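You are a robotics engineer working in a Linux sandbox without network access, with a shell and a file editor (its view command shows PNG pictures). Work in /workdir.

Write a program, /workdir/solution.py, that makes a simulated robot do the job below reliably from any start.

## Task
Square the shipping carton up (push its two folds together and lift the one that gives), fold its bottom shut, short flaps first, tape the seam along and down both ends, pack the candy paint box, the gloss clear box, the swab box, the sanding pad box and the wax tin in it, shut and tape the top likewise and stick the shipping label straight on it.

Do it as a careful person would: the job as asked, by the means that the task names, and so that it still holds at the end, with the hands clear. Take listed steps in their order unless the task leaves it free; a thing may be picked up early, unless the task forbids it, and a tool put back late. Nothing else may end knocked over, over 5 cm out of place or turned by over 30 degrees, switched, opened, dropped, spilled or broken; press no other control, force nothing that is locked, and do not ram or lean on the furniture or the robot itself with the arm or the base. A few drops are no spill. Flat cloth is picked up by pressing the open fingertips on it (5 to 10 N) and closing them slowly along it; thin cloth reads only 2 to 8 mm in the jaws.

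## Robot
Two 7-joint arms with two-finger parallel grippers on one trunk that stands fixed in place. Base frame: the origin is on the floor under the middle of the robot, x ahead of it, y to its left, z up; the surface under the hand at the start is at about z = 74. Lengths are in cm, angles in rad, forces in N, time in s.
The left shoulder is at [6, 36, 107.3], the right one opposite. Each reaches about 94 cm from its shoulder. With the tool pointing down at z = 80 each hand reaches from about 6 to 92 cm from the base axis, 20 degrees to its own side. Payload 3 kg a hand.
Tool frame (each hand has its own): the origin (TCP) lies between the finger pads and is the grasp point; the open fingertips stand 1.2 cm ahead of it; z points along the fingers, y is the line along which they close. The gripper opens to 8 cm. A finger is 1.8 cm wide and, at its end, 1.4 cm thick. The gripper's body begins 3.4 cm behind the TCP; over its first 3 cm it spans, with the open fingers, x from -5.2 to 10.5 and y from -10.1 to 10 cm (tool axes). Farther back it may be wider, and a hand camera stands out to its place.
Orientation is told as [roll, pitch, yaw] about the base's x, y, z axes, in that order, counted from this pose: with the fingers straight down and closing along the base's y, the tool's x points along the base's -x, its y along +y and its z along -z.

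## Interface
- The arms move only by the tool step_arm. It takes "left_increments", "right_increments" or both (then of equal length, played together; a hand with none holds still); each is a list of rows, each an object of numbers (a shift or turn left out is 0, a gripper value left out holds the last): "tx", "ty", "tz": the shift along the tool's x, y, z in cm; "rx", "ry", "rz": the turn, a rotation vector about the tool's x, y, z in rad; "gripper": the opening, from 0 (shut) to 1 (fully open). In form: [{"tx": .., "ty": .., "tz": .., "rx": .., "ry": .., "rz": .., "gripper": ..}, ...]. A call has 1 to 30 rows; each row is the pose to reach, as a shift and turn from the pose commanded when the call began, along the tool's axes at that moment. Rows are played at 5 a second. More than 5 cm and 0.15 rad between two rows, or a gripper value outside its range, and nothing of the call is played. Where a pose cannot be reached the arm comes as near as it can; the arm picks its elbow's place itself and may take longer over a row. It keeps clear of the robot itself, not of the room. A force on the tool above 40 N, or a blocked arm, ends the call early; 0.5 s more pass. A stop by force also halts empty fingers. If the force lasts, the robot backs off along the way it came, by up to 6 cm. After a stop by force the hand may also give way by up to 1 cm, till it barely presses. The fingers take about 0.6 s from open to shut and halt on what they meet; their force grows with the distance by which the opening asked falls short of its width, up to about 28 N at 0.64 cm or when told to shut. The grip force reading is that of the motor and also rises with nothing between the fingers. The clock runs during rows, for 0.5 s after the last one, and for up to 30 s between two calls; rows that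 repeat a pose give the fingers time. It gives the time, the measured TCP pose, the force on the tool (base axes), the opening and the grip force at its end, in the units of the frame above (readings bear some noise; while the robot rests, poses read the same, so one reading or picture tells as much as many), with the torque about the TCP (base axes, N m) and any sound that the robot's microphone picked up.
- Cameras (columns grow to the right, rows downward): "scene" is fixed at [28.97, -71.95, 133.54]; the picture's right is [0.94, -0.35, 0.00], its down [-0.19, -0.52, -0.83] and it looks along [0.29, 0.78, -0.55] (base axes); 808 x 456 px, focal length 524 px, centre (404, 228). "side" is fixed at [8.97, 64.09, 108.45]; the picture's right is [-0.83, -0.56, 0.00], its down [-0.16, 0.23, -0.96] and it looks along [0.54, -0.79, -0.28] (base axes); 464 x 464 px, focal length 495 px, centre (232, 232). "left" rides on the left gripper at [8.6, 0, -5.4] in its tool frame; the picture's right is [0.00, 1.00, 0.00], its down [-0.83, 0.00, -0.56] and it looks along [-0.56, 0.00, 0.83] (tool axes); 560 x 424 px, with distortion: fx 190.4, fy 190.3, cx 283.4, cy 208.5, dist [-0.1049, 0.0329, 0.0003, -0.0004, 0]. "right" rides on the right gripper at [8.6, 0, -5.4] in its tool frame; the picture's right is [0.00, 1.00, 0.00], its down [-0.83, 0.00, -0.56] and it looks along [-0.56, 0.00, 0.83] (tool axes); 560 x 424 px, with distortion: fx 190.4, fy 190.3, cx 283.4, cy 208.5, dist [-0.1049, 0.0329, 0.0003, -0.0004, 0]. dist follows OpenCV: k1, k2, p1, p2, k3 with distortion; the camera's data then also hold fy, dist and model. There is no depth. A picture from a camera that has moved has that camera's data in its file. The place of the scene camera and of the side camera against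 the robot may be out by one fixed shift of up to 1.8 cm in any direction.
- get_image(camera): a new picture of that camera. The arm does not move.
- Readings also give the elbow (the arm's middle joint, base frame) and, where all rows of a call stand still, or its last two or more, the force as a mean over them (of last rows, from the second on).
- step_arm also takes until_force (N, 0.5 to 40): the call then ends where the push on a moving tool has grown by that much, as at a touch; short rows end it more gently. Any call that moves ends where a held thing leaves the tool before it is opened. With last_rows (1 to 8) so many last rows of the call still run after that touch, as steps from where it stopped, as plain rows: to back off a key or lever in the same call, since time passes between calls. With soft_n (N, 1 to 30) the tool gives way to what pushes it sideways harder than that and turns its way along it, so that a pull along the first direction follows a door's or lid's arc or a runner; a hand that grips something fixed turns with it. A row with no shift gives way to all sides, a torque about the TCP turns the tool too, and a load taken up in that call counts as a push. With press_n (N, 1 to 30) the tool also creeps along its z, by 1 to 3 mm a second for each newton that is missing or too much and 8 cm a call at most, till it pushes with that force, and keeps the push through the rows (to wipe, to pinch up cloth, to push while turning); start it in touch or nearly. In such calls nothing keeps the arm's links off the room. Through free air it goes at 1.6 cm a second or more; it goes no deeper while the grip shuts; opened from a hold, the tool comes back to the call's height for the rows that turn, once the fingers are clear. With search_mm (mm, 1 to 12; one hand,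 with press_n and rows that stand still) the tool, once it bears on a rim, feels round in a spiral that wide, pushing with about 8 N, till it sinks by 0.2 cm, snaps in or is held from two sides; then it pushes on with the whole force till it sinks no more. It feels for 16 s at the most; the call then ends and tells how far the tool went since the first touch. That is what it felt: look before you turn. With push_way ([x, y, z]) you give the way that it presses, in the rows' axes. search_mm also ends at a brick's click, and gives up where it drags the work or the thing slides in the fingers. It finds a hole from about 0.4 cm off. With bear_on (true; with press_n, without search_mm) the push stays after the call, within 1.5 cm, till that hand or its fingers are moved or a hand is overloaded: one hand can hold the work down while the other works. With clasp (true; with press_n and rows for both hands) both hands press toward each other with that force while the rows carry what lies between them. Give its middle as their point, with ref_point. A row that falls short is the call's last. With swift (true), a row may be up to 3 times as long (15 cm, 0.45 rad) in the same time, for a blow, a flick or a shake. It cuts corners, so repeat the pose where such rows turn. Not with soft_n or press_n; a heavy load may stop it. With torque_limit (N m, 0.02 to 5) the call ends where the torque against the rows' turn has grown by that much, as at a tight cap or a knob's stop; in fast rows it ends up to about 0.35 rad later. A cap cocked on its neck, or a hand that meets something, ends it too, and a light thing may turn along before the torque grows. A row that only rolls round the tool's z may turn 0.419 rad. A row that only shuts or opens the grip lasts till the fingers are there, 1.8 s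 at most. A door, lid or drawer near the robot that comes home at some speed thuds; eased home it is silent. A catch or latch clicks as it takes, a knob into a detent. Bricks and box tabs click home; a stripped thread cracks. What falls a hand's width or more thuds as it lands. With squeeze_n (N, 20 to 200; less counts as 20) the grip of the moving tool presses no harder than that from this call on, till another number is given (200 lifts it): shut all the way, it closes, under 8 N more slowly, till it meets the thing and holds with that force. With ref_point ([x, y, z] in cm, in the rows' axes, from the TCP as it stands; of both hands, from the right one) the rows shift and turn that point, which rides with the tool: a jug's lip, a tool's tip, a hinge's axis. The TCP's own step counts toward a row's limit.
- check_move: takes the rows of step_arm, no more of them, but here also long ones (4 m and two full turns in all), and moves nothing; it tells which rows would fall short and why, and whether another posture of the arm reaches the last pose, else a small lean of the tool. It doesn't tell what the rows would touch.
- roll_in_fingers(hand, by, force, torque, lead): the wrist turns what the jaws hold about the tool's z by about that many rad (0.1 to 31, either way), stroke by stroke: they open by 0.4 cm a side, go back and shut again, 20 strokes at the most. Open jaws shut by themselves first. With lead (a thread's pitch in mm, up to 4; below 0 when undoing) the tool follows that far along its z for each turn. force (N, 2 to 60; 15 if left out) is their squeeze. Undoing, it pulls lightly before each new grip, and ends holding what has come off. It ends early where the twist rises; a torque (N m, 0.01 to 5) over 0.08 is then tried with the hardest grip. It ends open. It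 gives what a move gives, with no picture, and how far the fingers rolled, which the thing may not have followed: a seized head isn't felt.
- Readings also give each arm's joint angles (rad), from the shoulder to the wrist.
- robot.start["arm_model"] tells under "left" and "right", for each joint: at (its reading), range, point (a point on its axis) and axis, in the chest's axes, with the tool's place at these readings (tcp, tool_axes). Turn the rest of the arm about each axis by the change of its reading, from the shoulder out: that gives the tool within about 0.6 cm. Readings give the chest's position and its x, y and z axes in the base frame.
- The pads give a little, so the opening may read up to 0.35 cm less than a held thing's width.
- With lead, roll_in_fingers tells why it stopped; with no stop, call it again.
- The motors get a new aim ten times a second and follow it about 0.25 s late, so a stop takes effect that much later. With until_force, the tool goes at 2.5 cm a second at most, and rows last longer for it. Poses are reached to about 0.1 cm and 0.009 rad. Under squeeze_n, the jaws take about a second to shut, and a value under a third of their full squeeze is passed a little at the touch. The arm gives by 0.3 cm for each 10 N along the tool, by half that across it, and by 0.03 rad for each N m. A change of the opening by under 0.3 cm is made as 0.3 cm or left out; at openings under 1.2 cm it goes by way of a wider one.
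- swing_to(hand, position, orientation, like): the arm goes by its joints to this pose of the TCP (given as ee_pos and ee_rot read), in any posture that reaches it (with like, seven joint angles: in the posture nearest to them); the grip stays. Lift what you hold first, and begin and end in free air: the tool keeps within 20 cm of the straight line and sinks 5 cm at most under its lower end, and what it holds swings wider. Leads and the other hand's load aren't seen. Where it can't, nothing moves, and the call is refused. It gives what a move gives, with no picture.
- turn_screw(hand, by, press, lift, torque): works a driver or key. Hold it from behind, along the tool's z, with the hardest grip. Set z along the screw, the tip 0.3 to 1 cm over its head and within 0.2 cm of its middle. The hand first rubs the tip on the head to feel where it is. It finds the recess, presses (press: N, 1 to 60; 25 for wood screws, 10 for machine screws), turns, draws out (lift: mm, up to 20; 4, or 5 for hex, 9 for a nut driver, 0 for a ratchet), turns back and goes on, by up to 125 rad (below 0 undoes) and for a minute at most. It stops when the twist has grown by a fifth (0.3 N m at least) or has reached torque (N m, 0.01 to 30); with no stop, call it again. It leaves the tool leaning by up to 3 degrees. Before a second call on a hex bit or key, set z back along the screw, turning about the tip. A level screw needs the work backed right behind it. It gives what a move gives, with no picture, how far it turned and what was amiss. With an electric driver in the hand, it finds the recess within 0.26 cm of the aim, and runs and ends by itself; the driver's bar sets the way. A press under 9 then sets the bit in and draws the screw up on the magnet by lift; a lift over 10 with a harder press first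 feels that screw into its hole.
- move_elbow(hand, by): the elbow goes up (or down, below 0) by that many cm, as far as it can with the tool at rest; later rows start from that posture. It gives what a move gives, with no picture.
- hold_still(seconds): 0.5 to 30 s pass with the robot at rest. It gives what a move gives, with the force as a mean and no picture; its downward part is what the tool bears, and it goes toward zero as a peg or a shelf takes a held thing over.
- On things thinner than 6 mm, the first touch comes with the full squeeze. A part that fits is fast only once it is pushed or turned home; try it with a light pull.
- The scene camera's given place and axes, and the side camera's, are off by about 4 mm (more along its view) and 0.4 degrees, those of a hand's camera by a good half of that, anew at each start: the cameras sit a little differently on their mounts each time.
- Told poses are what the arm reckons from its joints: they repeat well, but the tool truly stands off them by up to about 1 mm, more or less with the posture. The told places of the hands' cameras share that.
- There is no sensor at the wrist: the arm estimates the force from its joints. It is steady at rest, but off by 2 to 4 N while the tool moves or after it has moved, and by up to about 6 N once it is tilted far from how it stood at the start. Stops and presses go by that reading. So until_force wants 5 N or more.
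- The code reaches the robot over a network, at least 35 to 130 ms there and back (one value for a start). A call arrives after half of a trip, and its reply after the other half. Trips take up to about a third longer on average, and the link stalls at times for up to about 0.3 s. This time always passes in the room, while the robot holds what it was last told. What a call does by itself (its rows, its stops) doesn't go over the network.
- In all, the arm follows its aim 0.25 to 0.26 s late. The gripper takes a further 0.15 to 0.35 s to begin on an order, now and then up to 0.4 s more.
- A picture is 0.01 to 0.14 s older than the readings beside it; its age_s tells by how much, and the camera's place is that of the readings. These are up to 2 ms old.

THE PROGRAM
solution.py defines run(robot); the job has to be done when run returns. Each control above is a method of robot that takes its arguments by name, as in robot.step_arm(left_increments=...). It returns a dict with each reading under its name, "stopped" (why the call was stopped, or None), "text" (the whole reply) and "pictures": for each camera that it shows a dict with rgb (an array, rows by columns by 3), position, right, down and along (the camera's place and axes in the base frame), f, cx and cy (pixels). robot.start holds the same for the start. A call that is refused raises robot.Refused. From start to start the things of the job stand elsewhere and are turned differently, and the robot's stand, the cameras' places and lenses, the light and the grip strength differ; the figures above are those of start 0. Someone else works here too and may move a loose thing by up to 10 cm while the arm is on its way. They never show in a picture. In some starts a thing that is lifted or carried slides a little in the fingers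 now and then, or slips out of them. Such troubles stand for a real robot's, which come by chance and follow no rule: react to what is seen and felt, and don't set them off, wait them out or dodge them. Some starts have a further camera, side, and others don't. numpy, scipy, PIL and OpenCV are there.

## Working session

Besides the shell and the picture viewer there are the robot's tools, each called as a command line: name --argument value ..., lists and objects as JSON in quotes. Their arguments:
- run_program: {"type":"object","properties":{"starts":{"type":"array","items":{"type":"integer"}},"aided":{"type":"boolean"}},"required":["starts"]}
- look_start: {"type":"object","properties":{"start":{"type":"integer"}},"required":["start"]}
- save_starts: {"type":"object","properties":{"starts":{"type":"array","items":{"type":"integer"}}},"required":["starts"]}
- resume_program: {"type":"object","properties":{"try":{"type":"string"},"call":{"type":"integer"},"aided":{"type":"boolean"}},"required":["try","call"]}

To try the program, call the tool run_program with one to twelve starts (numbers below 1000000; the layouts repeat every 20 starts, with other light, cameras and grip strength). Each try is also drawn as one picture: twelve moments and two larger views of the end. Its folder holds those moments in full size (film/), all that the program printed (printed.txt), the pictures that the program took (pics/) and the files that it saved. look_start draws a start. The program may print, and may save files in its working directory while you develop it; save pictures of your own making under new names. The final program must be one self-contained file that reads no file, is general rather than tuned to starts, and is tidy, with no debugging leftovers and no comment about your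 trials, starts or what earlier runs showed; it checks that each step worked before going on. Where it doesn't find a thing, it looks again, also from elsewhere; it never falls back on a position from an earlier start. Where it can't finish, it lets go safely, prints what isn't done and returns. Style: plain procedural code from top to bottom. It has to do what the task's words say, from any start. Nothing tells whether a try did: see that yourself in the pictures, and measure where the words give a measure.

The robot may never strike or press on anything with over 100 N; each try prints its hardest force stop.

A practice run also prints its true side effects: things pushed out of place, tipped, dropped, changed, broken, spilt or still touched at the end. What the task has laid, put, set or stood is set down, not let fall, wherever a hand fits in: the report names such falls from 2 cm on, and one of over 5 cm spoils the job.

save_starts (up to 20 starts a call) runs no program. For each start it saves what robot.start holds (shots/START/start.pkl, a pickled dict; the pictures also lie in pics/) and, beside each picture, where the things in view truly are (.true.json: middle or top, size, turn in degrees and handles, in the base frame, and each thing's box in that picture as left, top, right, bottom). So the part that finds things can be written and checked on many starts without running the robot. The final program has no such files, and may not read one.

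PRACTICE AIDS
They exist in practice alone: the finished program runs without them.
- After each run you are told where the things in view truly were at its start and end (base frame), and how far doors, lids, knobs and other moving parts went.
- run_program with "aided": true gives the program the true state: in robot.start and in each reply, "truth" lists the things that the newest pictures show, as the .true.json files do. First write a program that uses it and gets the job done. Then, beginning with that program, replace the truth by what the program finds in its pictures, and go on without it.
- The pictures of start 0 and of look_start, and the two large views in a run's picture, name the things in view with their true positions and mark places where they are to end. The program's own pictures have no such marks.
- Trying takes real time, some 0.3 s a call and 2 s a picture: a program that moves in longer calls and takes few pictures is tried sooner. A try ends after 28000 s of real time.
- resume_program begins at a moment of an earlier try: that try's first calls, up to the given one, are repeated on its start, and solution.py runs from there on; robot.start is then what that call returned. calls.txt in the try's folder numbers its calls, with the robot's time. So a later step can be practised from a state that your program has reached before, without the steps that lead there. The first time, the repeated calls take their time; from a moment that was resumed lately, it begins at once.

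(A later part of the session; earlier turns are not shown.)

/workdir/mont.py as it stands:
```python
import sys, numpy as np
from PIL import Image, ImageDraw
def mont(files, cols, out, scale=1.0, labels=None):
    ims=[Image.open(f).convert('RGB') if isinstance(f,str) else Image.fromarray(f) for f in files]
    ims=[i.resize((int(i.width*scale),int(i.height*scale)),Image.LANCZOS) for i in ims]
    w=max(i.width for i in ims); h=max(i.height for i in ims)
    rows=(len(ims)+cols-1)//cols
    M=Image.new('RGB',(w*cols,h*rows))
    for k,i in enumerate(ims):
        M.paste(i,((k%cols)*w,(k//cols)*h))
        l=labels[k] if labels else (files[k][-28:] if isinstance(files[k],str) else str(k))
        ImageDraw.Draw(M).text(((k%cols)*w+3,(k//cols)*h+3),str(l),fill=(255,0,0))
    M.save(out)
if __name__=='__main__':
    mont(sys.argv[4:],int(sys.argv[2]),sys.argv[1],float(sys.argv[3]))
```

```bash
cd /workdir; cat fin/dev.py fin/d_square.py; echo -------; cat parts/sq.py parts/t1.py
```

```text
import builtins
def LOG(*a):
    with open('log.txt','a') as f: builtins.print(*[np.round(x,2).tolist() if isinstance(x,(np.ndarray,float)) else x for x in a],file=f)
def TR(): return {t['name']:t for t in state.last.get('truth',[])}
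def SHOT(cam='scene'):
    r=state.robot.get_image(camera=cam); return r['pictures'][cam]
def QQ(h): return np.round(state.last[h+'_joint angles'],2).tolist()
def FF(): return f"L{state.last['left_wrist_force']} R{state.last['right_wrist_force']}"
def WALLS():
    T=TR(); c=T.get('shipping carton',{})
    w=[t['now'] if 'back' not in n else round(180-t['now'],1) for n,t in T.items() if n.endswith('wall')]
    return f"th {w[:1]} c {c.get('centre')} yaw {c.get('yaw')} tilt {c.get('tilt')} {FF()}"
def FLAPS():
    return ' '.join(f"{n[16:].replace(' flap','').replace('bottom','B').replace('top','T').replace('front','f').replace('back','b').replace('left','l').replace('right','r').replace(' ','')}={t['now']}" for n,t in sorted(TR().items()) if 'flap' in n)
def INIT(robot):
    state.robot,state.last,state.heard=robot,robot.start,''
    state.arms=robot.start.get('arm_model',ARM0); state.aim={h:measured(h) for h in HANDS}
def TRUE_FLAT():
    c=TR()['shipping carton']; return at_height(np.array(c['centre'])+rot(Z,c['yaw'])@X*8.5,TABLE),c['yaw']+90
def TRUE_CARTON():
    T=TR(); W={n.split()[2]:np.array(t['centre']) for n,t in T.items() if n.endswith('wall')}; c=T.get('shipping carton')
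    if 'left' in W and 'right' in W:
        d=W['left']-W['right']; d*=np.sign(d[1]); return at_height((W['left']+W['right'])/2,TABLE),np.degrees(np.arctan2(-d[0],d[1]))
    if c and 'back' in W: return at_height((W['back']+c['centre'])/2,TABLE),(c['yaw']+180)%180-90
    return None,None
# ---------------------------------------------------------------- squaring the carton up

def slide_flat(middle, yaw):
    """Press the fingertips of both hands on the flat carton and slide it to where its folds can be reached."""
    def hands(place, turn, height):
        frame = rot(Z, turn)
        return {hand: tip_at(place + frame @ [-2.0, along, height], frame @ axes(-Z, Y))
                for hand, along in (('left', 14.0), ('right', -10.0))}

    follow([hands(middle, yaw, 12)], grip=4.4)
    follow([hands(middle, yaw, 2.2)], step=2.5)
    height = 1.2
    while True:
        follow([hands(middle, yaw, height)], step=0.3)
        if min(force(hand)[2] for hand in HANDS) > 5 or height < 0.4:
            break
        height -= 0.15
    LOG('slide', height, force('left'), force('right'))
    follow([hands(middle + (FLAT_SPOT - middle) * share, yaw * (1 - share), height)
            for share in np.linspace(0, 1, 6)], step=0.7, turn=0.04)
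    shift_both(Z * 8, Z * 8)


def tube(corner, angle, lean):
    """The lying carton, opened by angle and leaning on its lower right corner: that corner, its left fold
    and the direction up the short walls."""
    return corner, corner + LONG * (Y * cos(lean) + Z * sin(lean)), Z * sin(angle - lean) - Y * cos(angle - lean)


def leaning(hand, tilt):
    """A hand that closes along x, leaning away from the carton by tilt."""
    return rot(X, -tilt if hand == 'left' else tilt) @ axes(-Z, Y)


def prise_open(middle):
    """Push the folds together, lift the right one, and crease the walls so far that they stay half open."""
    start = middle + [0, LONG / 2 - SHORT / 2 + SHORT / 2 - LONG / 2 + 20.5 - LONG, CARD]
    heel = rot(Y, -5)

    def hands(angle, squeeze, slid=0.0):
        tilt = max(0.0, (angle - 38) / 1.55)
        lean = 0.55 * tilt
        corner, left_fold, up = tube(start - Y * slid, angle, lean)
        out = np.cross(X, up)
        left = left_fold - out * CARD * sin(angle) * (1 - tilt / 42) * 0 + Y * CARD * sin(angle) * (1 - tilt / 42) - Z * 0.15
        right = corner + up * SHORT + out * CARD
        return {'left': tip_at(left - Y * squeeze, leaning('left', tilt), -1),
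                'right': tip_at(right + Y * squeeze - Z * 0.2, leaning('right', lean) @ rot(X, -5), 1)}

    follow([{hand: shifted(pose, Z * 6) for hand, pose in hands(2, -0.7).items()}], grip=4.4)
    follow([hands(2, -0.7)], step=1.5)
    squeeze = 0.2
    for _ in range(10):
        follow([hands(2, squeeze)], step=0.3)
        push = (force('left')[1] - force('right')[1]) / 2
        if push > 27:
            break
        squeeze += min(0.3, (29.5 - push) * 0.02)
    LOG('pinch', push, squeeze, WALLS())
    for angles in (np.linspace(2, 10, 9), np.linspace(10, 50, 15), np.linspace(50, 100, 15)):
        follow([hands(angle, np.interp(angle, [6, 20, 40], [squeeze, 0.3, 0.1]), np.interp(angle, [10, 50], [0, 6]))
                for angle in angles[1:]])
        LOG('open', angles[-1], WALLS())
    follow([hands(angle, 0.1, 6) for angle in np.linspace(100, 38, 18)[1:]])
    LOG('back', WALLS())
    shift_both(Y, -Y, step=0.5)
    shift_both(Z * 5, -Y * 2)
    LOG('free', WALLS())
    return start - Y * 6


-------
def hand2d(face, n, w, ang, flip):
    """face: point on wall (s,h); n outward normal; w along wall; ang: pointing direction (deg) in (s,h)"""
    d=V(np.cos(np.radians(ang)),np.sin(np.radians(ang))); side=V(-d[1],d[0])
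    k=np.sign(side@-n) or 1.0            # edge nearest the wall
    edge=face+w*np.sign(k*side@w)*0.9 if abs(side@w)>1e-6 else face
    tcp=edge-k*side*0.9-d*1.2
    return tcp,d,side*flip
def hold(th,a,b,al,ar,squeeze=0.0):
    t=np.radians(th); w=V(np.cos(t),np.sin(t)); n=V(-w[1],w[0])
    L=hand2d(a*w+(.35-squeeze)*n,n,w,al,-1); Rr=hand2d(V(24,0)+(17-b)*w-(.35-squeeze)*n,-n,w,ar,-1)
    return L,Rr
def world(H,O,Q):
    """Q columns: s, h, tube axis"""
    return [(O+Q[:,:2]@p,axes(Q[:,:2]@d,Q[:,:2]@x)) for p,d,x in H]
def pair(P,**kw): return play({'left':[p[0] for p in P],'right':[p[1] for p in P]},**kw)
def square(x0,yl0):
    RL=axes(-Z,Y); RR=axes(-Z,Y)
    both((V(x0,yl0+2,90),RL),(V(x0,yl0-43,90),RR),{'left':.55,'right':.55})
    both((V(x0,yl0+1.8,75.4),RL),(V(x0,yl0-42.7,75.4),RR),step=1.5)
    shot('side')
    both((V(x0,yl0+.6,75.4),RL),(V(x0,yl0-41.6,75.4),RR),step=.3)
    for i in range(12):
        F=(S.last['left_wrist_force'][1]-S.last['right_wrist_force'][1])/2
        if F>27: break
        d=min(.4,(29-F)*.025)
        both((S.cmd['left'][0]-Y*d,RL),(S.cmd['right'][0]+Y*d,RR))
    print(F,wall(),S.cmd['left'][0],S.cmd['right'][0])
    f0=(42.8-(S.cmd['left'][0][1]-S.cmd['right'][0][1]))/2
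    def poses(a,first=True):
        t=np.radians(a)
        f=np.interp(a,[2,6,20,40],[f0,f0,.3,.1])
        yl=yl0-np.interp(a,[10,50],[0,7.5]) if first else yl0-7.5
        tilt=np.interp(a,[38,100],[0,42]); st,ct=np.sin(np.radians(tilt)),np.cos(np.radians(tilt)); lean=np.arcsin(max(2.2*st,11.4*st-4.6*ct+.8)/24)
        Q=np.column_stack([-Y*np.cos(lean)-Z*np.sin(lean),Z*np.cos(lean)-Y*np.sin(lean),X])
        O=V(x0,yl,74.35+24*np.sin(lean))
        R=rot(X,-tilt)@RL
        tip=O+Q@V(-.35*np.sin(t)*(1-tilt/42),-.15,0)
        pl=tip-R@V(-.9,0,1.2)-Y*f
        pr=O+Q@V(24+17*np.cos(t)+.35*np.sin(t),17*np.sin(t)-.35*np.cos(t),0)+V(0,-.9+f,.8)
        return (pl,R),(pr,RR)
    for a0,a1,n in [(2,10,8),(10,50,14),(50,100,14)]:
        pair([poses(b) for b in np.linspace(a0,a1,n+1)[1:]]); print(a1,wall())
    pair([poses(b,False) for b in np.linspace(100,50,15)[1:]]); print('back',wall())
    O=V(x0,yl0-7.5,74.35); Q=np.column_stack([-Y,Z,X])
    L,_=world(hold(50,5.5,0,-80,0),O,Q)
    by('left',[0,1,0],step=1); by('left',[0,0,5],step=2); print('free',wall())
    go('left',L[0]+V(0,1,1),L[1],step=2); go('left',L[0],L[1],step=.5); print('regrip',wall())
    P=[]
    for k in np.linspace(0,1,16)[1:]:
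        th=50+40*k; t=np.radians(th)
        L,_=world(hold(th,5.5+k,0,-80+42*k,0,.05),O,Q)
        pr=O+Q@V(24+17*np.cos(t)+.35*np.sin(t),17*np.sin(t)-.35*np.cos(t),0)+V(0,-.8,.8-1.0*k)
        P.append((L,(pr,RR)))
    pair(P); print('90',wall()); shot('side')
    pair([world(hold(90,6.5,.5+3*k,-38,-90-55*k,.05),O,Q) for k in np.linspace(0,1,13)[1:]]); print('slid',wall()); shot('side')
    return O,Q
def stand(O,Q,goal):
    a,b=6.5,3.5
    def slope(th):
        t=np.radians(th); e=17-a-b; return np.degrees(np.arctan2(e*np.sin(t),24+e*np.cos(t)))
    def mid(th):
        t=np.radians(th); return V(12,0,0)+(a+17-b)/2*V(np.cos(t),np.sin(t),0)
    g=slope(90); M0=O+Q@mid(90); M1=V(goal[0],goal[1],95)
    P=[]
    for k in np.linspace(0,1,16)[1:]:
        Qk=rot(X,g*k)@Q; M=M0+(M1-M0)*k
        P.append(world(hold(90,a,b,-38+(g+38)*k,-145+(-180+g+145)*k,.05),M-Qk@mid(90),Qk))
    pair(P); print('up',wall()); shot('side')
    def at(th,turn,M):
        g=slope(th); Qk=rot(Y,turn)@rot(X,g)@Q
        return world(hold(th,a,b,g,-180+g,.05),M-Qk@mid(th),Qk)
    pair([at(90,90*k,M1) for k in np.linspace(0,1,16)[1:]]); print('turned',wall())
    M2=V(goal[0],goal[1],74+13.65+.7)
    pair([at(90,90,M1+(M2-M1)*k) for k in np.linspace(0,1,7)[1:]]); print('low',wall()); shot('side'); truth()
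    return at,M2
def run(robot):
    init(robot); shot('side')
    RR=axes(-Z,Y); S.cmd['right']=(S.cmd['right'][0],RR)
    go('right',V(48.1,-27.1,90.0),step=.5)
    RL=S.cmd['left'][1]
    l0=S.cmd['left'][0].copy(); r0=S.cmd['right'][0].copy()
    def P(th):
        t=np.radians(th-90); tilt=np.interp(th,[100,130],[0,35]); R=rot(X,tilt)@RR
        tip=r0+RR@V(.9,0,1.2)
        return (l0+V(0,-24*(1-np.cos(t))-.15,24*np.sin(t)),RL),(tip-R@V(.9,0,1.2),R)
    th0=90
    for th in list(range(95,146,5))+list(range(135,49,-10)):
        pair([P(a) for a in np.linspace(th0,th,5)[1:]]); th0=th; print(th,wall())
        if th in (120,145): shot('side')
        if th<95 and th0>0 and S.last['time_s']>0 and th==85: break
    for k in range(6):
        both((S.cmd['left'][0]+V(0,1,0),RL),(S.cmd['right'][0]+V(0,-1,0),S.cmd['right'][1]),step=.3); print(wall())
    shot('side')
```

```bash
cd /workdir; cat parts/base0.py parts/arm.py parts/h2.py parts/h3.py; head -c 600 parts/am.py
```

```text
import numpy as np, cv2, time, pickle
from scipy.spatial.transform import Rotation as Rot

R0 = np.diag([-1.0, 1.0, -1.0])
X, Y, Z = np.eye(3)
class S: pass
def unit(v):
    v=np.asarray(v,float); return v/np.linalg.norm(v)
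def rot(axis,deg): return Rot.from_rotvec(unit(axis)*np.radians(deg)).as_matrix()
def axes(z,x):
    z=unit(z); x=np.asarray(x,float); x=unit(x-z*(x@z)); return np.column_stack([x,np.cross(z,x),z])
def rpy(R): return list(map(float,Rot.from_matrix(R@R0.T).as_euler('xyz')))
def pose(h):
    r=S.last; return np.array(r[h+'_ee_pos']), Rot.from_euler('xyz',r[h+'_ee_rot']).as_matrix()@R0
def init(robot):
    S.robot=robot; S.last=robot.start; S.cmd={h:pose(h) for h in ('left','right')}; S.n=0
def note(tag=''):
    r=S.last
    print(tag,'t',r['time_s'],'stop',r['stopped'],*[f"\n   {h[0]} {r[h+'_ee_pos']} F{r[h+'_wrist_force']} T{r[h+'_ft_torque']} w{r[h+'_gripper_width']} q{r[h+'_joint angles']}" for h in ('left','right')])
def line(a,b,step,turn):
    (p,R),(q,Q)=a,b
    w=Rot.from_matrix(R.T@Q).as_rotvec()
    n=max(1,int(np.ceil(max(np.linalg.norm(q-p)/step,np.linalg.norm(w)/turn))))
    return [(p+(q-p)*k/n,R@Rot.from_rotvec(w*k/n).as_matrix()) for k in range(1,n+1)]
def play(paths,grip=None,**kw):
    n=max(len(p) for p in paths.values())
    paths={h:list(p)+[p[-1]]*(n-len(p)) for h,p in paths.items()}
    lead={h:line(S.cmd[h],p[0],4.5,.14) for h,p in paths.items()}; m=max(map(len,lead.values()))
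    paths={h:lead[h]+[p[0]]*(m-len(lead[h]))+p[1:] for h,p in paths.items()}; n+=m-1
    for i in range(0,n,30):
        args={}
        for h,path in paths.items():
            p,R=S.cmd[h]; rows=[]
            for q,Q in path[i:i+30]:
                t=R.T@(q-p); w=Rot.from_matrix(R.T@Q).as_rotvec()
                row=dict(zip(('tx','ty','tz','rx','ry','rz'),map(float,[*t,*w])))
                if grip and h in grip: row['gripper']=float(grip[h])
                rows.append(row)
            args[h+'_increments']=rows
        S.last=S.robot.step_arm(**args,**kw)
        for h in paths: S.cmd[h]=paths[h][i:i+30][-1]
        odd=[l for l in S.last['text'].split('\n') if any(w in l.lower() for w in ('out of reach','left the','slip'))]
        if odd: print('!!',odd)
        if S.last['stopped'] or 'out of reach' in S.last['text']:
            print('STOP',S.last['stopped'])
            for h in paths: S.cmd[h]=pose(h)
            return False
    return True
def go(h,p=None,R=None,grip=None,step=4.0,turn=0.14,**kw):
    p=S.cmd[h][0] if p is None else np.array(p,float); R=S.cmd[h][1] if R is None else R
    return play({h:line(S.cmd[h],(p,R),step,turn)},None if grip is None else {h:grip},**kw)
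def swing(h,p,R,like=None):
    kw={} if like is None else dict(like=list(map(float,like)))
    S.last=S.robot.swing_to(hand=h,position=list(map(float,p)),orientation=rpy(R),**kw); S.cmd[h]=pose(h)
def shot(cam,name=None):
    r=S.robot.get_image(camera=cam); pic=r['pictures'][cam]
    if name: pickle.dump(dict(pic=pic,last={k:v for k,v in r.items() if k!='pictures'}),open(name+'.pkl','wb'))
    return pic
CAM=np.array([8.6,0,-5.4]); CAMR=np.array([[0,-.8269,-.5623],[1,0,0],[0,-.5623,.8269]])
def look_pose(eye,at,up):
    a=unit(np.array(at,float)-eye); d=-np.array(up,float); d=unit(d-a*(d@a))
    C=np.column_stack([np.cross(d,a),d,a]); R=C@CAMR.T
    R=Rot.from_matrix(R).as_matrix()
    return np.array(eye,float)-R@CAM,R
def truth(tag='',full=False):
    T={t['name']:t for t in S.last.get('truth',[])}
    c=T.get('shipping carton',{})
    print(tag,'| t',S.last['time_s'],'carton',c.get('centre'),'yaw',c.get('yaw'),'tilt',c.get('tilt'),{n[16:].replace(' flap','').replace('bottom','B').replace('top','T'):t['now'] for n,t in T.items() if 'now' in t})
    if full:
        for n,t in T.items(): print('    ',t)
    return T
def brief(tag=''):
    r=S.last
    print(tag,'t',r['time_s'],r['stopped'] or '',*[f"{h[0]} {np.round(r[h+'_ee_pos'],1).tolist()} F{r[h+'_wrist_force']} w{r[h+'_gripper_width']}" for h in ('left','right')], [l for l in r['text'].split('\n') if 'sound' in l.lower() or 'heard' in l.lower()] or '')
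def both(l,r,grip=None,step=4.0,turn=0.14,**kw):
    a=line(S.cmd['left'],l,step,turn); b=line(S.cmd['right'],r,step,turn)
    n=max(len(a),len(b))
    def ln(a,b):
        (p,R),(q,Q)=a,b; w=Rot.from_matrix(R.T@Q).as_rotvec()
        return [(p+(np.array(q)-p)*k/n,R@Rot.from_rotvec(w*k/n).as_matrix()) for k in range(1,n+1)]
    return play({'left':ln(S.cmd['left'],l),'right':ln(S.cmd['right'],r)},grip,**kw)
def V(*a): return np.array(a,float)
def wall():
    T={t['name']:t for t in S.last.get('truth',[])}; c=T.get('shipping carton',{})
    w=[t['now'] if 'back' not in n else round(180-t['now'],1) for n,t in T.items() if n.endswith('wall')]
    r=S.last
    return f"th {w[:1]} c {c.get('centre')} tilt {c.get('tilt')} L {r['left_ee_pos'][1:]} {r['left_wrist_force'][1:]} R {r['right_ee_pos'][1:]} {r['right_wrist_force'][1:]}"
def by(h,d,**kw): return go(h,S.cmd[h][0]+np.array(d,float),**kw)
import builtins
def print(*a):
    with open('log.txt','a') as f: builtins.print(*a,file=f)
def forward(h,q):
    m=S.arms[h]; R=np.eye(3); t=np.zeros(3); P=[]; A=[]
    for point,axis,turn in zip(np.array(m['point']),np.array(m['axis']),np.array(q)-m['at']):
        P.append(R@point+t); A.append(R@axis); r=Rot.from_rotvec(unit(axis)*turn).as_matrix(); t=t+R@(point-r@point); R=R@r
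    p=R@m['tcp']+t; J=np.vstack([np.cross(A,p-np.array(P)).T/30,np.array(A).T])
    return p+S.last['chest position'],Rot.from_matrix(R@np.array(m['tool_axes']).T).as_matrix(),J
def solve(h,q,p,R=None):
    lo,hi=np.array(S.arms[h]['range']).T; q=np.array(q,float)
    for _ in range(40):
        a,B,J=forward(h,q); e=(p-a)/30
        if R is not None: e=np.r_[e,Rot.from_matrix(R@B.T).as_rotvec()]
        J=J[:len(e)]; d=J.T@np.linalg.solve(J@J.T+2e-3*np.eye(len(e)),e)
        q=np.clip(q+d*min(1,.3/(np.abs(d).max()+1e-9)),lo+.08,hi-.08)
        if np.abs(d).max()<1e-3: break
    return q
def travel(h,p,R,like,rise=0):
    q0=np.array(S.last[h+'_joint angles']); p0=pose(h)[0]; q1=solve(h,like,p,R); n=int(np.ceil(np.abs(q1-q0).max()/.8))
    for k in np.arange(1,n)/n:
        q=solve(h,q0+(q1-q0)*k,p0+(p-p0)*k+Z*rise*np.sin(np.pi*k)); swing(h,*forward(h,q)[:2],q)
    swing(h,p,R,q1)
_init=init
def init(robot):
    _init(robot); S.arms=robot.start.get('arm_model',ARM0)
def flaps():
    T={t['name']:t for t in S.last.get('truth',[])}
    c=T.get('shipping carton',{})
    return f"c {c.get('centre')} yaw {c.get('yaw')} tilt {c.get('tilt')} "+' '.join(f"{n[16:].replace(' flap','').replace('bottom','B').replace('top','T').replace('front','f').replace('back','b').replace('left','l').replace('right','r').replace(' ','')}={t['now']}" for n,t in T.items() if 'now' in t)
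def FF(): return f"L{S.last['left_wrist_force']} R{S.last['right_wrist_force']}"
def clasp_pose(M,Q,half,tilt,side):
    """M middle, Q rotation applied to the base arrangement (tool x up); side +1 left"""
    z=V(0,-side*np.cos(np.radians(tilt)),-np.sin(np.radians(tilt)))
    R=axes(z,Z)
    edge=V(0,side*half,0)+Z*0.9
    p=edge-R@V(.9,0,1.2)
    return M+Q@p,Q@R
def TR(): return {t['name']:t for t in S.last.get('truth',[])}
def carton():
    T=TR(); c=T['shipping carton']; f=np.array(c['centre']); a=np.radians(c['yaw']); l=V(np.cos(a),np.sin(a),0)
    if l[1]<0: l=-l
    b=np.cross(l,Z); W={n.split()[2]:np.array(t['centre']) for n,t in T.items() if n.endswith('wall')}
    if 'left' in W and 'right' in W:
        C=(W['left']+W['right'])/2; l=W['left']-W['right']; l[2]=0; l=unit(l)*np.sign(l[1]); return C,l,np.cross(l,Z)
    o=[np.array(t['centre']) for n,t in T.items() if 'carton' in n and 'now' in t]
    return f+b*8.65*np.sign((np.mean(o,0)-f)@b),l,b
def fold_pose(H,n,x,phi,r=4.2,tilt=20,lift=0):
    t=np.radians(phi); a=np.radians(tilt)
    d=n*np.sin(t)+Z*np.cos(t); m=-n*np.cos(t)+Z*np.sin(t); z=n*np.sin(a)-Z*np.cos(a); e=n*np.cos(a)+Z*np.sin(a)
    tip=H+r*d+m*(.18+.7*abs(e@m)+lift)
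    return tip-4.7*e-1.2*z,axes(z,x)
HOME={'left':[0.094, 0.061, 0.028, 2.211, -0.002, 0.869, 0.124],'right':[0.199, -0.024, 0.126, 2.068, 0.003, 1.098, 0.323]}
def up(P,d): return (P[0]+np.array(d,float),P[1])
def short_fold(C,l,b,zh,top,wait):
    HL=np.r_[C[:2],zh]+l*12.15; HR=np.r_[C[:2],zh]-l*12.15
    def P(phi,lift=0): return fold_pose(HL,-l,-b,phi,lift=lift),fold_pose(HR,l,-b,phi,lift=lift)
    return P
def long_fold(C,l,b,zh):
    HB=np.r_[C[:2],zh]+b*8.65; HF=np.r_[C[:2],zh]-b*8.65
    def P(phi,lift=0,r=4.2): return fold_pose(HF,b,l,phi,r,lift=lift),fold_pose(HB,-b,-l,phi,r,lift=lift)
    return P
UG,BETA=4.6,12
GRIP=axes(V(np.sin(np.radians(BETA)),0,-np.cos(np.radians(BETA))),X)
ROLLER=V(23.4,-3.45,0)
def gun_pose(P,t,a):
    a=np.radians(a); u=t*np.sin(a)-Z*np.cos(a); v=-t*np.cos(a)-Z*np.sin(a); G=np.column_stack([u,v,np.cross(u,v)])
    return P+G@(V(UG,0,0)-ROLLER),G@GRIP
def gun():
    g=TR().get('red tape gun',{}); r=S.last
    return f"gun {g.get('centre')} h {g.get('handles')} yaw {g.get('yaw')} tilt {g.get('tilt')} | tcp {np.round(r['right_ee_pos'],1).tolist()} F{r['right_wrist_force']} T{r['right_ft_torque']} w{r['right_gripper_width']} g{r['right_gripper_force']}"
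def gunframe():
    g=TR()['red tape gun']; return np.array(g['handles'][0]),rot(Z,g['yaw'])
def ang():
    T=TR(); c=T.get('shipping carton',{}); return f"{c.get('centre')} {c.get('yaw')} "+' '.join(str(T.get('shipping carton '+n+' bottom flap',{}).get('now')) for n in ('front','back'))+' '+FF()
def measure_gun(sx=-1):
    """gun frame in the tool frame, from the truth"""
    g=TR()['red tape gun']; p,R=pose('right'); h=R.T@(np.array(g['handles'][0])-p); d=R.T@(np.array(g['centre'])-p)-h
    u=unit(V(d[0],0,d[2])); v=V(0,-sx,0); S.G=np.column_stack([u,v,np.cross(u,v)]); h[1]=0; S.h=h
    return f"beta {np.degrees(np.arctan2(u[2],u[0]*sx)):.1f} grip {np.round(-S.G.T@h,2)} dv {d@v:.2f}"
def gun_pose(P,t,a):
    a=np.radians(a); u=t*np.sin(a)-Z*np.cos(a); v=-t*np.cos(a)-Z*np.sin(a); R=np.column_stack([u,v,np.cross(u,v)])@S.G.T
    return P-R@(S.h+S.G@ROLLER),R
def slip():
    g=TR().get('red tape gun')
    if not g: return '?'
    p,R=pose('right')
    return str(np.round(S.G.T@(R.T@(np.array(g['centre'])-p)-S.h)-V(9.38,1.69,0),1).tolist())
def odd():
    return [l for l in S.last['text'].split('\n') if not any(l.startswith(k) for k in ('time_s','left_','right_','chest','left joints','right joints'))]
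def rip(): return ' '.join(l[7:] for l in S.last['text'].split('\n') if l.startswith('heard'))
def grip_now(h,g,n=5,**kw): play({h:[S.cmd[h]]*n},{h:g},**kw)
def qq(h='right'): return str(np.round(S.last[h+'_joint angles'],2).tolist())
def shut(C,l,top):
    b=np.cross(l,Z); P=short_fold(C,l,b,top-.55,0,0)
    both(*[up(p,Z*12) for p in P(0,2)],{'left':1,'right':1}); both(*P(0,2),step=2)
    pair([P(a) for a in np.linspace(0,149,26)]); print('short',ang()); shot('scene'); print(flaps()); S.last=S.robot.hold_still(seconds=8)
    pair([P(a) for a in np.linspace(149,70,10)[1:]]); both(*[up(p,Z*17) for p in P(70)]); shot('scene'); print(flaps())
    P=long_fold(C,l,b,top-.2); L,R=[up(p,Z*9) for p in P(0,2)]
    both(up(L,l*15),up(R,-l*15)); both(L,R); both(*P(0,2),step=2)
    pair([P(a) for a in np.linspace(0,90,19)]); print('long',ang(),qq('left'),qq()); S.last=S.robot.hold_still(seconds=8)
    pair([P(a) for a in np.linspace(90,35,7)[1:]]); both(*[up(p,Z*10) for p in P(35)]); both(up(S.cmd['left'],l*22),up(S.cmd['right'],-l*22)); shot('scene'); print(flaps())
def take_gun():
    be=np.radians(35); R=axes(V(np.sin(be),0,-np.cos(be)),X)
    travel('right',V(46.5,-48,92),R,[-2.08,0.62,1.4,2.68,-2.1,0.15,-1.92],rise=8); shot('right')
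    H,Gn=gunframe(); R=Gn@R; p=H+Gn@V(5.0,0,1.1); S.rest=(H,Gn)
    go('right',p+Z*8,R,grip=.55); go('right',p,step=1.5)
    grip_now('right',0); by('right',(0,0,12),step=1); shot('right'); print(gun(),measure_gun(1),qq())
def put_gun():
    H,Gn=S.rest; R=Gn@S.G.T; p=H-R@S.h
    travel('right',p+Z*14,R,[-2.08,0.62,1.4,2.68,-2.1,0.15,-1.92],rise=8); go('right',p+Z*1.5,R,step=2); go('right',p-Z*.1,step=.5)
    grip_now('right',.55); by('right',(0,0,12),step=2)
def tape(C,l,like,mid):
    b=np.cross(l,Z)
    def G(s,z,a): return gun_pose(C+l*s+Z*z,l,a)
    def where():
        p,R=pose('right'); d=p+R@(S.h+S.G@ROLLER)-C; return np.round([d@l,d@b,d[2]],2)
    def path(pts,step=.7):
        P=[]
        for A,B in zip(pts,pts[1:]):
            A,B=V(*A),V(*B); n=max(1,int(np.ceil(max(np.linalg.norm((B-A)[:2])/step,abs(B[2]-A[2])/3.5))))
            P+=[G(*(A+(B-A)*k/n)) for k in range(1,n+1)]
        return P
    def rep(tag): print(tag,where().tolist(),rip(),'|',ang(),slip(),qq())
    def press(pts,way,n,hold=1):
        S.cmd['right']=G(*pts[0])
        play({'right':[G(*pts[0])]*hold+path(pts)},press_n=n,push_way=list(map(float,S.cmd['right'][1].T@way))); rep(pts[-1])
    def free(s,z,a,**kw):
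        go('right',*G(s,z,a),step=1,turn=.1); S.cmd['right']=pose('right'); go('right',*G(s,z,a))
    travel('right',*G(-19,3,45),like,rise=8); shot('right'); print(measure_gun(1),qq())
    RL=axes(-Z*np.cos(.4)-l*np.sin(.4),l); tip=C+l*9.5
    travel('left',tip+Z*14-RL[:,2]*1.2,RL,[0.47,-0.03,0.2,2.18,0.38,0.7,-0.89])
    for h in (7,1,-.3): go('left',tip+Z*h-RL[:,2]*1.2,grip=.7,step=1)
    print(ang())
    go('right',*G(-15,-3,45)); free(-13.9,-3,45)
    press([(-13.9,-3,45),(-13.9,-.4,45)],l,5,8)
    free(-14.6,0,45); free(-13.4,1.8,30); free(-11.4,1.6,17)
    press([(-11.4,1.6,17),(-3,1.6,mid)],-Z,8,8)
    by('left',(0,0,1.5),step=.5); by('left',(0,3,8)); go('left',V(62,42,112))
    press([(-3,1.6,mid),(11.3,1.6,-45)],-Z,8)
    free(11.5,2.6,-45); free(14,1.6,-60); free(14,-.5,-72); shot('scene')
    RL=axes(-Z-.5*b,b); tip=C+l*9+b*6
    travel('left',tip+Z*8+b*10+l*6-RL[:,2]*1.2,RL,[0.06,0.61,0.59,1.63,0,1.32,-2.35]); print(qq('left'),ang())
    go('left',tip+Z*2-RL[:,2]*1.2,grip=0); go('left',tip-Z*.5-RL[:,2]*1.2,step=.5); print(ang(),qq('left'))
    press([(14,-.5,-72),(14,-5.5,-72)],-l,5,8); shot('scene')
    free(14.6,-5.5,-72); free(14.4,-5.5,-36)
    press([(14.4,-5.5,-36),(14.4,-5.55,-36)],-l,5,8)
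    free(15,-5.5,-40)
    by('left',(0,0,3)); go('left',S.cmd['left'][0]+b*10+l*6+Z*6); travel('left',V(62,45,110),R0,HOME['left'])
    for k in ((16,6,-40),(-3,7,5),(-19,7,40)): go('right',*G(*k))
    shot('scene')
ARM0={'left': {'at': [0.0946, 0.06178, 0.02758, 2.21116, -0.00244, 0.869, 0.12462], 'range': [[-2.86234, 2.86234], [-1.72788, 1.72788], [-2.86234, 2.86234], [0.10472, 3.03687], [-2.86234, 2.86234], [-0.57596, 3.12414], [-3.64774, 2.07694]], 'point': [[6.0, 36.0, 0.0], [6.0, 36.0, 0.0], [7.94, 35.82, 31.54], [16.12, 34.81, 31.03], [50.5, 30.55, 12.53], [50.5, 30.55, 12.53], [59.23, 29.47, 1.83]], 'axis': [[0.0, 0.0, -1.0], [0.0945, 0.9955, 0.0], [-0.0615, 0.0058, -0.9981], [0.122, 0.9925, -0.0017], [-0.7576, 0.0942, 0.6458], [0.1236, 0.9923, 0.0002], [0.0003, -0.0002, 1.0]], 'slides': [False, F
```

```bash
cd /workdir; for f in t2 t5 t7 t8 t9 t10; do echo "#### $f"; cat parts/$f.py; done; cat last.sh crop.sh show.sh vis.py; ls runs | tail -5
```

```text
#### t2
def flaps():
    T={t['name']:t for t in S.last.get('truth',[])}
    c=T.get('shipping carton',{})
    return f"c {c.get('centre')} yaw {c.get('yaw')} tilt {c.get('tilt')} "+' '.join(f"{n[16:].replace(' flap','').replace('bottom','B').replace('top','T').replace('front','f').replace('back','b').replace('left','l').replace('right','r').replace(' ','')}={t['now']}" for n,t in T.items() if 'now' in t)
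def FF(): return f"L{S.last['left_wrist_force']} R{S.last['right_wrist_force']}"
def clasp_pose(M,Q,half,tilt,side):
    """M middle, Q rotation applied to the base arrangement (tool x up); side +1 left"""
    z=V(0,-side*np.cos(np.radians(tilt)),-np.sin(np.radians(tilt)))
    R=axes(z,Z)
    edge=V(0,side*half,0)+Z*0.9
    p=edge-R@V(.9,0,1.2)
    return M+Q@p,Q@R
def run(robot):
    init(robot); shot('side'); print(flaps())
    I=np.eye(3); M=V(48.2,-18.7,82.8)
    by('left',[0,0,14]); by('right',[0,0,10])
    L=clasp_pose(M+Z*12,I,14,25,1); R=clasp_pose(M+Z*14,I,14,25,-1)
    both(L,R,{'left':.7,'right':.7}); note('above')
    both(clasp_pose(M,I,13.5,25,1),clasp_pose(M,I,13.5,25,-1)); print(flaps(),FF())
    half=12.6
    for k in range(10):
        both(clasp_pose(M,I,half,25,1),clasp_pose(M,I,half,25,-1),step=.5)
        F=(S.last['left_wrist_force'][1]-S.last['right_wrist_force'][1])/2
        print(half,flaps(),FF())
        if F>9: break
        half-=.15
    shot('side')
    M1=V(50,-14,93)
    P=[[clasp_pose(M+(M1-M)*k,I,half,25*(1-k),s) for s in (1,-1)] for k in np.linspace(0,1,13)[1:]]
    pair(P); print('lifted',flaps(),FF()); shot('side')
    pair([[clasp_pose(M1,rot(Y,90*k),half,0,s) for s in (1,-1)] for k in np.linspace(0,1,16)[1:]]); print('turned',flaps(),FF()); note()
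    M2=V(50,-14,74+13.65+.2)
    pair([[clasp_pose(M1+(M2-M1)*k,rot(Y,90),half,0,s) for s in (1,-1)] for k in np.linspace(0,1,8)[1:]]); print('low',flaps(),FF()); shot('side')
    pair([[clasp_pose(M2,rot(Y,90),half+2*k,0,s) for s in (1,-1)] for k in np.linspace(0,1,8)[1:]]); print('free',flaps(),FF()); shot('side')
    truth('',True)
#### t5
def run(robot):
    init(robot); shot('side'); C,l,b=carton(); print(C,l,ang())
    both(up(S.cmd['left'],(0,25,3)),up(S.cmd['right'],(0,-25,3)))
    M=V(C[0],C[1],88); Q=np.column_stack([b,l,Z])
    L=clasp_pose(M,Q,17,12,1); R=clasp_pose(M,Q,17,12,-1)
    travel('left',L[0]+Z*14+l*4,L[1],[0.49,0.2,0.08,2.32,1.76,0.88,0.68]); travel('right',R[0]+Z*14-l*4,R[1],[0.03,0.06,-0.39,2.44,1.05,1.45,0.59])
    both(L,R,{'left':.7,'right':.7}); both(clasp_pose(M,Q,12,12,1),clasp_pose(M,Q,12,12,-1),step=1); print(ang())
    def K(M,Q,h=12): return clasp_pose(M,Q,h,12,1),clasp_pose(M,Q,h,12,-1)
    both(*K(M+Z,Q)); M2=V(51,-10,88); Q2=rot(Z,10)
    both(*K(M2+Z,Q2),step=2,turn=.05); both(*K(M2,Q2),step=.5); both(*K(M2,Q2,16),step=2); print(ang(),qq('left'),qq())
    both(*[up(p,Z*18) for p in K(M2,Q2,18)]); shot('side'); print(ang()); C,l,b=carton(); C[2]=92.9; print(C,l)
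    be=np.radians(35); R=axes(V(np.sin(be),0,-np.cos(be)),X)
    travel('right',V(46.5,-48,92),R,[-2.08,0.62,1.4,2.68,-2.1,0.15,-1.92],rise=8); shot('right'); print(qq())
    H,G=gunframe(); R=G@R; p=H+G@V(5.0,0,1.1)
    go('right',p+Z*8,R,grip=.55); go('right',p,step=1.5); print(gun(),qq()); shot('right')
    grip_now('right',0); print(gun()); by('right',(0,0,12),step=1); shot('right'); print(gun(),measure_gun(1),qq())
    def G(s,z,a): return gun_pose(C+l*s+Z*z,l,a)
    travel('right',*G(-19,3,45),[-1.9,1.0,1.4,2.45,-1.9,-0.1,1.3],rise=8); shot('right'); print(measure_gun(1),qq())
    RL=axes(-Z*np.cos(.4)-l*np.sin(.4),l); tip=C+l*9.5
    travel('left',tip+Z*14-RL[:,2]*1.2,RL,[0.47,-0.03,0.2,2.18,0.38,0.7,-0.89]); print(qq('left'))
    for h in (6,1,.3,0,-.2):
        go('left',tip+Z*h-RL[:,2]*1.2,step=1); print(h,ang())
    go('right',*G(-15,-3.5,45)); shot('right'); print(measure_gun(1),qq()); go('right',*G(-14.2,-3.5,45))
    for s in np.arange(-13.9,-12.3,.15):
        go('right',*G(s,-3.5,45),step=.3); print(round(s,2),rip(),ang(),slip(),S.last['right_ft_torque'])
        if rip(): break
    def run_(pts):
        for s,z,a in pts:
            ok=go('right',*G(s,z,a),step=.5,turn=.05); print(round(s,2),z,a,rip(),'|',ang(),slip(),qq())
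            if not ok: raise SystemExit
    s+=.2
    run_([(s,-3.5,45),(s,-2,45),(s,-.6,45),(s+.15,.2,40),(s+.55,.75,34),(-12,1.0,28),(-8,1.0,27),(-3,1.0,25)])
    by('left',(0,0,1.5),step=.5); by('left',(0,3,8)); print('left off',ang()); go('left',V(58,42,112)); shot('scene')
    run_([(2,1.0,2),(7,1.0,-22),(12,1.0,-45),(12.9,.8,-52),(13.5,.2,-60),(13.65,-.8,-70)])
    shot('scene')
#### t7
def run(robot):
    init(robot); shot('right'); C=V(51.2,-10.3,92.9); l=rot(Z,11)@Y; b=np.cross(l,Z)
    print(measure_gun(1))
    def G(s,z,a): return gun_pose(C+l*s+Z*z,l,a)
    for k in ((12,8,-40),(-3,8,10),(-19,8,40)): go('right',*G(*k)); print(qq())
    H=V(41.4,-48.5,76.9); R=rot(Z,5)@S.G.T; p=H-R@S.h
    travel('right',p+Z*14,R,[-2.08,0.62,1.4,2.68,-2.1,0.15,-1.92],rise=8); print(qq())
    go('right',p+Z*1.5,R,step=2); shot('right'); print(gun())
    for h in (.8,.4,.2,0,-.2):
        go('right',p+Z*h,step=.5); print(h,gun())
        if S.last['right_wrist_force'][2]>2: break
    grip_now('right',.55); print(gun()); by('right',(0,0,12),step=2); shot('right'); print(gun())
    def K(M,Q,h=12): return clasp_pose(M,Q,h,15,1),clasp_pose(M,Q,h,15,-1)
    F=np.column_stack([b,l,Z]); M=V(C[0],C[1],88.5); Q=F@rot(Y,90)
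    L,R=K(M+Z*14,F,20)
    travel('right',*R,[0.03,0.06,-0.39,2.44,1.05,1.45,0.59],rise=6); travel('left',*L,[0.49,0.2,0.08,2.32,1.76,0.88,0.68])
    both(*K(M+Z*8,Q,16),{'left':.45,'right':.45}); print(qq('left'),qq())
    both(*K(M,Q,14.5)); both(*K(M,Q),step=.7); shot('scene'); print(flaps(),FF())
    def roll(M0,F0,M1,F1,top):
        n=16; P=[]
        w=Rot.from_matrix(F0.T@F1).as_rotvec()
        for k in np.linspace(0,1,n+1):
            M=M0+(M1-M0)*k; M[2]=top; P.append(K(M,F0@Rot.from_rotvec(w*k).as_matrix()@rot(Y,90-90*k)))
        both(*P[0],step=2); pair(P); print(qq('left'),qq(),FF()); shot('scene'); print(flaps())
        both(*K(M1+Z,F1),step=2); both(*K(M1,F1),step=.4); print(flaps(),FF()); both(*K(M1,F1,14),step=1); shot('scene'); print(flaps())
    M1=V(44,-11,82.85); roll(M,F,M1,np.eye(3),95)
    M2=V(44-4.4+8.3,-11,87.9); Q=rot(Y,90)
    both(*K(M2+Z*3,np.eye(3),14.5)); both(*K(M2+Z*3,Q,14.5)); both(*K(M2,Q,14),step=2); both(*K(M2,Q),step=.7); print(flaps(),FF())
    F=rot(Z,10); roll(M2,np.eye(3),V(51,-10,82.3)-F@X*5.05,F,96)
    both(*[up(p,Z*18) for p in (S.cmd['left'],S.cmd['right'])]); shot('scene'); shot('side'); print(flaps()); truth(full=True)
#### t8
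def run(robot):
    init(robot); shot('scene'); C=V(51.05,-10,74.7); l=rot(Z,10)@Y; b=np.cross(l,Z)
    travel('right',V(50,-45,105),R0,HOME['right'],rise=4); travel('left',V(50,22,100),R0,HOME['left'],rise=4); shot('scene'); T=TR()
    plan=[('candy paint box',1,3.4,0,0,16,16),('gloss clear box',1,-2.4,0,0,-16,-8),('swab box',1,.4,4.1,3.8,0,0),('sanding pad box',-1,.4,-4.0,3.8,0,0),('wax tin',1,.4,2.9,6.0,0,0)]
    for name,side,s,c,base,tin,tout in plan:
        t=T[name]; L,W,H=t['size']; e=rot(Z,t['yaw'] if 'tin' not in name else 0)@X; P=np.array(t['centre']); P[2]=74.8+H
        off=side*2.65-c if 'tin' not in name else 0; deep=min(.9,H-1.5)
        R=axes(-Z,-side*e); p=P+e*off-Z*deep
        like=np.array(HOME['left']); like[6]-=np.pi*(side<0)
        travel('left',V(p[0],p[1],99),R,like); go('left',p+Z*4,R,grip=min(1,(W+2)/8)); go('left',p,step=1.5); grip_now('left',0,6); w=S.last['left_gripper_width']
        by('left',(0,0,3),step=1.5); go('left',V(p[0],p[1],99))
        def at(s,tilt,up):
            Rk=rot(b,tilt)@axes(-Z,-side*b); B=C+l*s+b*c+Z*(base+up+W/2*abs(np.sin(np.radians(tilt))))
            return B+rot(b,tilt)@(b*off+Z*(H-deep)),Rk
        p1,R1=at(0,0,0); go('left',V(p1[0],p1[1],99),R1); q=qq('left'); shot('left')
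        go('left',*at(0,0,7.5),step=2); f1=FF()
        s0=s if tin==tout else -3.4
        ok=go('left',*at(s0,tin,4.2),step=1,until_force=8); ok&=go('left',*at(s0,tin,.5),step=1,until_force=8); f2=FF(); ok&=go('left',*at(s,tout,.05),step=.5,until_force=8); f3=FF()
        shot('scene'); grip_now('left',(W+.5)/8,6); f4=FF()
        go('left',S.cmd['left'][0]-S.cmd['left'][1][:,2]*3,step=1); go('left',*at(0,0,7.5),step=2); go('left',V(p1[0],p1[1],99)); shot('left'); g=TR().get(name,{})
        d=np.array(g.get('centre',C))-C
        print(name,w,ok,q,f1[:20],f2[:20],f3[:20],f4[:20],'->',np.round([d@l,d@b,d[2]],2),g.get('yaw'),g.get('tilt'),flaps()[:30])
#### t9
def run(robot):
    init(robot); shot('scene'); C=V(50.95,-9.45,84.5); l=rot(Z,10)@Y
    go('left',V(50,15,103),R0); shut(C,l,84.5); C,l,b=carton(); C[2]=84.5; print(C,l)
    take_gun(); tape(C,l,[-1.74,1.31,1.18,2.37,-2.36,-0.05,1.56],0); put_gun(); shot('scene'); shot('side')
#### t10
def lab():
    t=TR().get('shipping label')
    if not t: return '?'
    d=np.array(t['centre'])-S.C; return f"{np.round([d@S.l,d@np.cross(S.l,Z),d[2]],1).tolist()} yaw {t['yaw']} tilt {t['tilt']} z {t['foot_top_z']} {rip()} {FF()}"
def run(robot):
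    init(robot); shot('scene'); E=V(63.3,-28,81.5); e=X; C,l,b=carton(); C[2]=84.5; S.C,S.l=C,l
    def H(e,p): p=np.radians(p); return axes(e*np.cos(p)-Z*np.sin(p),np.cross(e,Z))
    R=H(e,36)
    travel('right',E-e*8+Z*10,R,[-0.56, 0.08, 0.71, 2.51, -2.75, 0.4, 1.25],rise=5)
    go('right',E-e*3+Z*.6,grip=.55,step=2); go('right',E+e*.9+Z*.6,step=.8); go('right',E+e*1.0+Z*1.1,grip=.2,step=.2)
    grip_now('right',0,8); shot('scene'); print(S.last['right_gripper_width'],lab())
    for d in ((-.5,0,.5),(-.5,0,.5),(-1,0,1),(-2,0,2),(-2,0,10)):
        by('right',d,step=.5); print(d,lab())
    end=C+l*3.3-b*4.3
    def at(a,r=10.4): a=np.radians(a); return end-l*r*np.cos(a)+Z*r*np.sin(a)
    travel('right',at(48)+Z*4,H(l,40),[0.2,0.3,0.2,2.2,-1.6,0.6,-1.2]); print(qq()); shot('scene'); print(lab())
    for a in (50,46,40,30,20,12,8):
        go('right',at(a)+Z*max(0,(a-46)*.2),step=.5); shot('scene'); print(a,lab())
    RL=axes(-Z*np.cos(.4)-l*np.sin(.4),l); tip=end-l*2
    travel('left',tip+Z*10+l*4-RL[:,2]*1.2,RL,[0.47,-0.03,0.2,2.18,0.38,0.7,-0.89])
    go('left',tip+Z*1.5-RL[:,2]*1.2,grip=.35); go('left',tip+Z*.1-RL[:,2]*1.2,step=.4); shot('scene'); print('pressed',lab())
    grip_now('right',.1); shot('scene'); print('open',lab())
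    for k in range(3):
        by('right',-l*1.2,step=.3); shot('scene'); print('back',lab())
    by('right',-l*8+Z*8); by('left',Z*3+l*6); shot('scene'); print(lab())
#!/bin/bash
d=$(ls -d /workdir/runs/* | sort -V | tail -1); echo $d
#!/bin/bash
# crop.sh CAM LASTN x0 y0 x1 y1 zoom cols
cd /workdir; d=$(./last.sh); cut -c1-${W:-230} $d/log.txt
./py - $d "$@" <<'PY'
import sys; from vis import *
d,cam,n,x0,y0,x1,y1,z,c=sys.argv[1:]; fs=sorted(glob.glob(f'{d}/pics/*_{cam}.png'),key=lambda f:int(f.split('/')[-1].split('_')[0]))[-int(n):]
mont([cv2.resize(np.array(Image.open(f).convert('RGB'))[int(y0):int(y1),int(x0):int(x1)],None,fx=float(z),fy=float(z),interpolation=cv2.INTER_CUBIC) for f in fs],int(c),'tmp/m1.png',labels=[f.split('/')[-1][:-4] for f in fs])
PY
#!/bin/bash
# show.sh CAM COLS SCALE LASTN
cd /workdir; d=$(./last.sh); cut -c1-${W:-230} $d/log.txt
python3 mont.py tmp/m1.png ${2:-4} ${3:-0.7} $(ls $d/pics/*${1:-side}.png | grep -v /000_ | tail -n ${4:-99})
import numpy as np, cv2, pickle, json, glob
from PIL import Image, ImageDraw
from mont import mont
def loadpic(png):
    p=json.load(open(png[:-4]+'.json')); p={k:(np.array(v,float) if isinstance(v,list) else v) for k,v in p.items()}
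    p['rgb']=np.array(Image.open(png).convert('RGB')); return p
def project(pic,P):
    d=np.asarray(P,float)-pic['position']; z=d@pic['along']; zz=np.where(z>1e-3,z,np.nan)
    x=d@pic['right']/zz; y=d@pic['down']/zz
    if 'dist' in pic:
        k1,k2,p1,p2,k3=pic['dist']; r=x*x+y*y; g=1+k1*r+k2*r*r+k3*r**3
        x,y=x*g+2*p1*x*y+p2*(r+2*x*x), y*g+p1*(r+2*y*y)+2*p2*x*y
    return np.stack([pic['cx']+pic['f']*x,pic['cy']+pic.get('fy',pic['f'])*y],-1)
def rays(pic,uv):
    uv=np.asarray(uv,float); xd=(uv[...,0]-pic['cx'])/pic['f']; yd=(uv[...,1]-pic['cy'])/pic.get('fy',pic['f']); x,y=xd,yd
    if 'dist' in pic:
        k1,k2,p1,p2,k3=pic['dist']
        for _ in range(25):
            r=x*x+y*y; g=1+k1*r+k2*r*r+k3*r**3
            x,y=(xd-2*p1*x*y-p2*(r+2*x*x))/g,(yd-p1*(r+2*y*y)-2*p2*x*y)/g
    return x[...,None]*pic['right']+y[...,None]*pic['down']+pic['along']
def onz(pic,uv,z):
    r=rays(pic,uv); return pic['position']+r*((z-pic['position'][2])/r[...,2])[...,None]
def ortho(pic,o,u,v,ur,vr,res=10,grid=0):
    a=np.arange(ur[0],ur[1],1/res); b=np.arange(vr[0],vr[1],1/res)
    P=np.array(o,float)+a[None,:,None]*np.array(u,float)+b[:,None,None]*np.array(v,float)
    m=np.nan_to_num(project(pic,P),nan=-9).astype(np.float32)
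    im=cv2.remap(pic['rgb'],m[...,0],m[...,1],cv2.INTER_CUBIC)
    if grid:
        ov=im.copy()
        for g in np.arange(np.ceil(ur[0]/grid)*grid,ur[1],grid):
            x=int(round((g-ur[0])*res)); cv2.line(ov,(x,0),(x,im.shape[0]),(0,0,255),1); cv2.putText(im,f'{g:g}',(x+1,im.shape[0]-4),0,.35,(255,255,0),1)
        for g in np.arange(np.ceil(vr[0]/grid)*grid,vr[1],grid):
            y=int(round((g-vr[0])*res)); cv2.line(ov,(0,y),(im.shape[1],y),(0,0,255),1); cv2.putText(im,f'{g:g}',(2,y-1),0,.35,(255,255,0),1)
        im=cv2.addWeighted(im,.75,ov,.25,0)
    return im
def tri(obs):
    A=np.zeros((3,3)); b=np.zeros(3); L=[]
    for pic,uv in obs:
        r=rays(pic,np.array(uv,float)); r/=np.linalg.norm(r); M=np.eye(3)-np.outer(r,r); A+=M; b+=M@pic['position']; L.append((M,pic['position']))
    p=np.linalg.solve(A,b); return p,[round(float(np.linalg.norm(M@(p-c))),2) for M,c in L]
037_start15
038_start15
039_start15
040_start15
041_start15
```

```bash
cd /workdir; ls shots/0 shots/0/pics; python3 mont.py tmp/m1.png 3 1.0 shots/0/pics/*left.png shots/0/pics/*right.png shots/0/pics/*side.png shots/7/pics/*left.png shots/7/pics/*right.png shots/7/pics/*scene.png; cat mont.py; cat py
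```

```text
shots/0:
pics
start.pkl

shots/0/pics:
000_left.json
000_left.png
000_left.true.json
000_right.json
000_right.png
000_right.true.json
000_scene.json
000_scene.png
000_scene.true.json
000_side.json
000_side.png
000_side.true.json
import sys, numpy as np
from PIL import Image, ImageDraw
def mont(files, cols, out, scale=1.0, labels=None):
    ims=[Image.open(f).convert('RGB') if isinstance(f,str) else Image.fromarray(f) for f in files]
    ims=[i.resize((int(i.width*scale),int(i.height*scale)),Image.LANCZOS) for i in ims]
    w=max(i.width for i in ims); h=max(i.height for i in ims)
    rows=(len(ims)+cols-1)//cols
    M=Image.new('RGB',(w*cols,h*rows))
    for k,i in enumerate(ims):
        M.paste(i,((k%cols)*w,(k//cols)*h))
        l=labels[k] if labels else (files[k][-28:] if isinstance(files[k],str) else str(k))
        ImageDraw.Draw(M).text(((k%cols)*w+3,(k//cols)*h+3),str(l),fill=(255,0,0))
    M.save(out)
if __name__=='__main__':
    mont(sys.argv[4:],int(sys.argv[2]),sys.argv[1],float(sys.argv[3]))
#!/bin/bash
cd /workdir; PYTHONPATH=/workdir:$PYTHONPATH exec python3 "$@"
```

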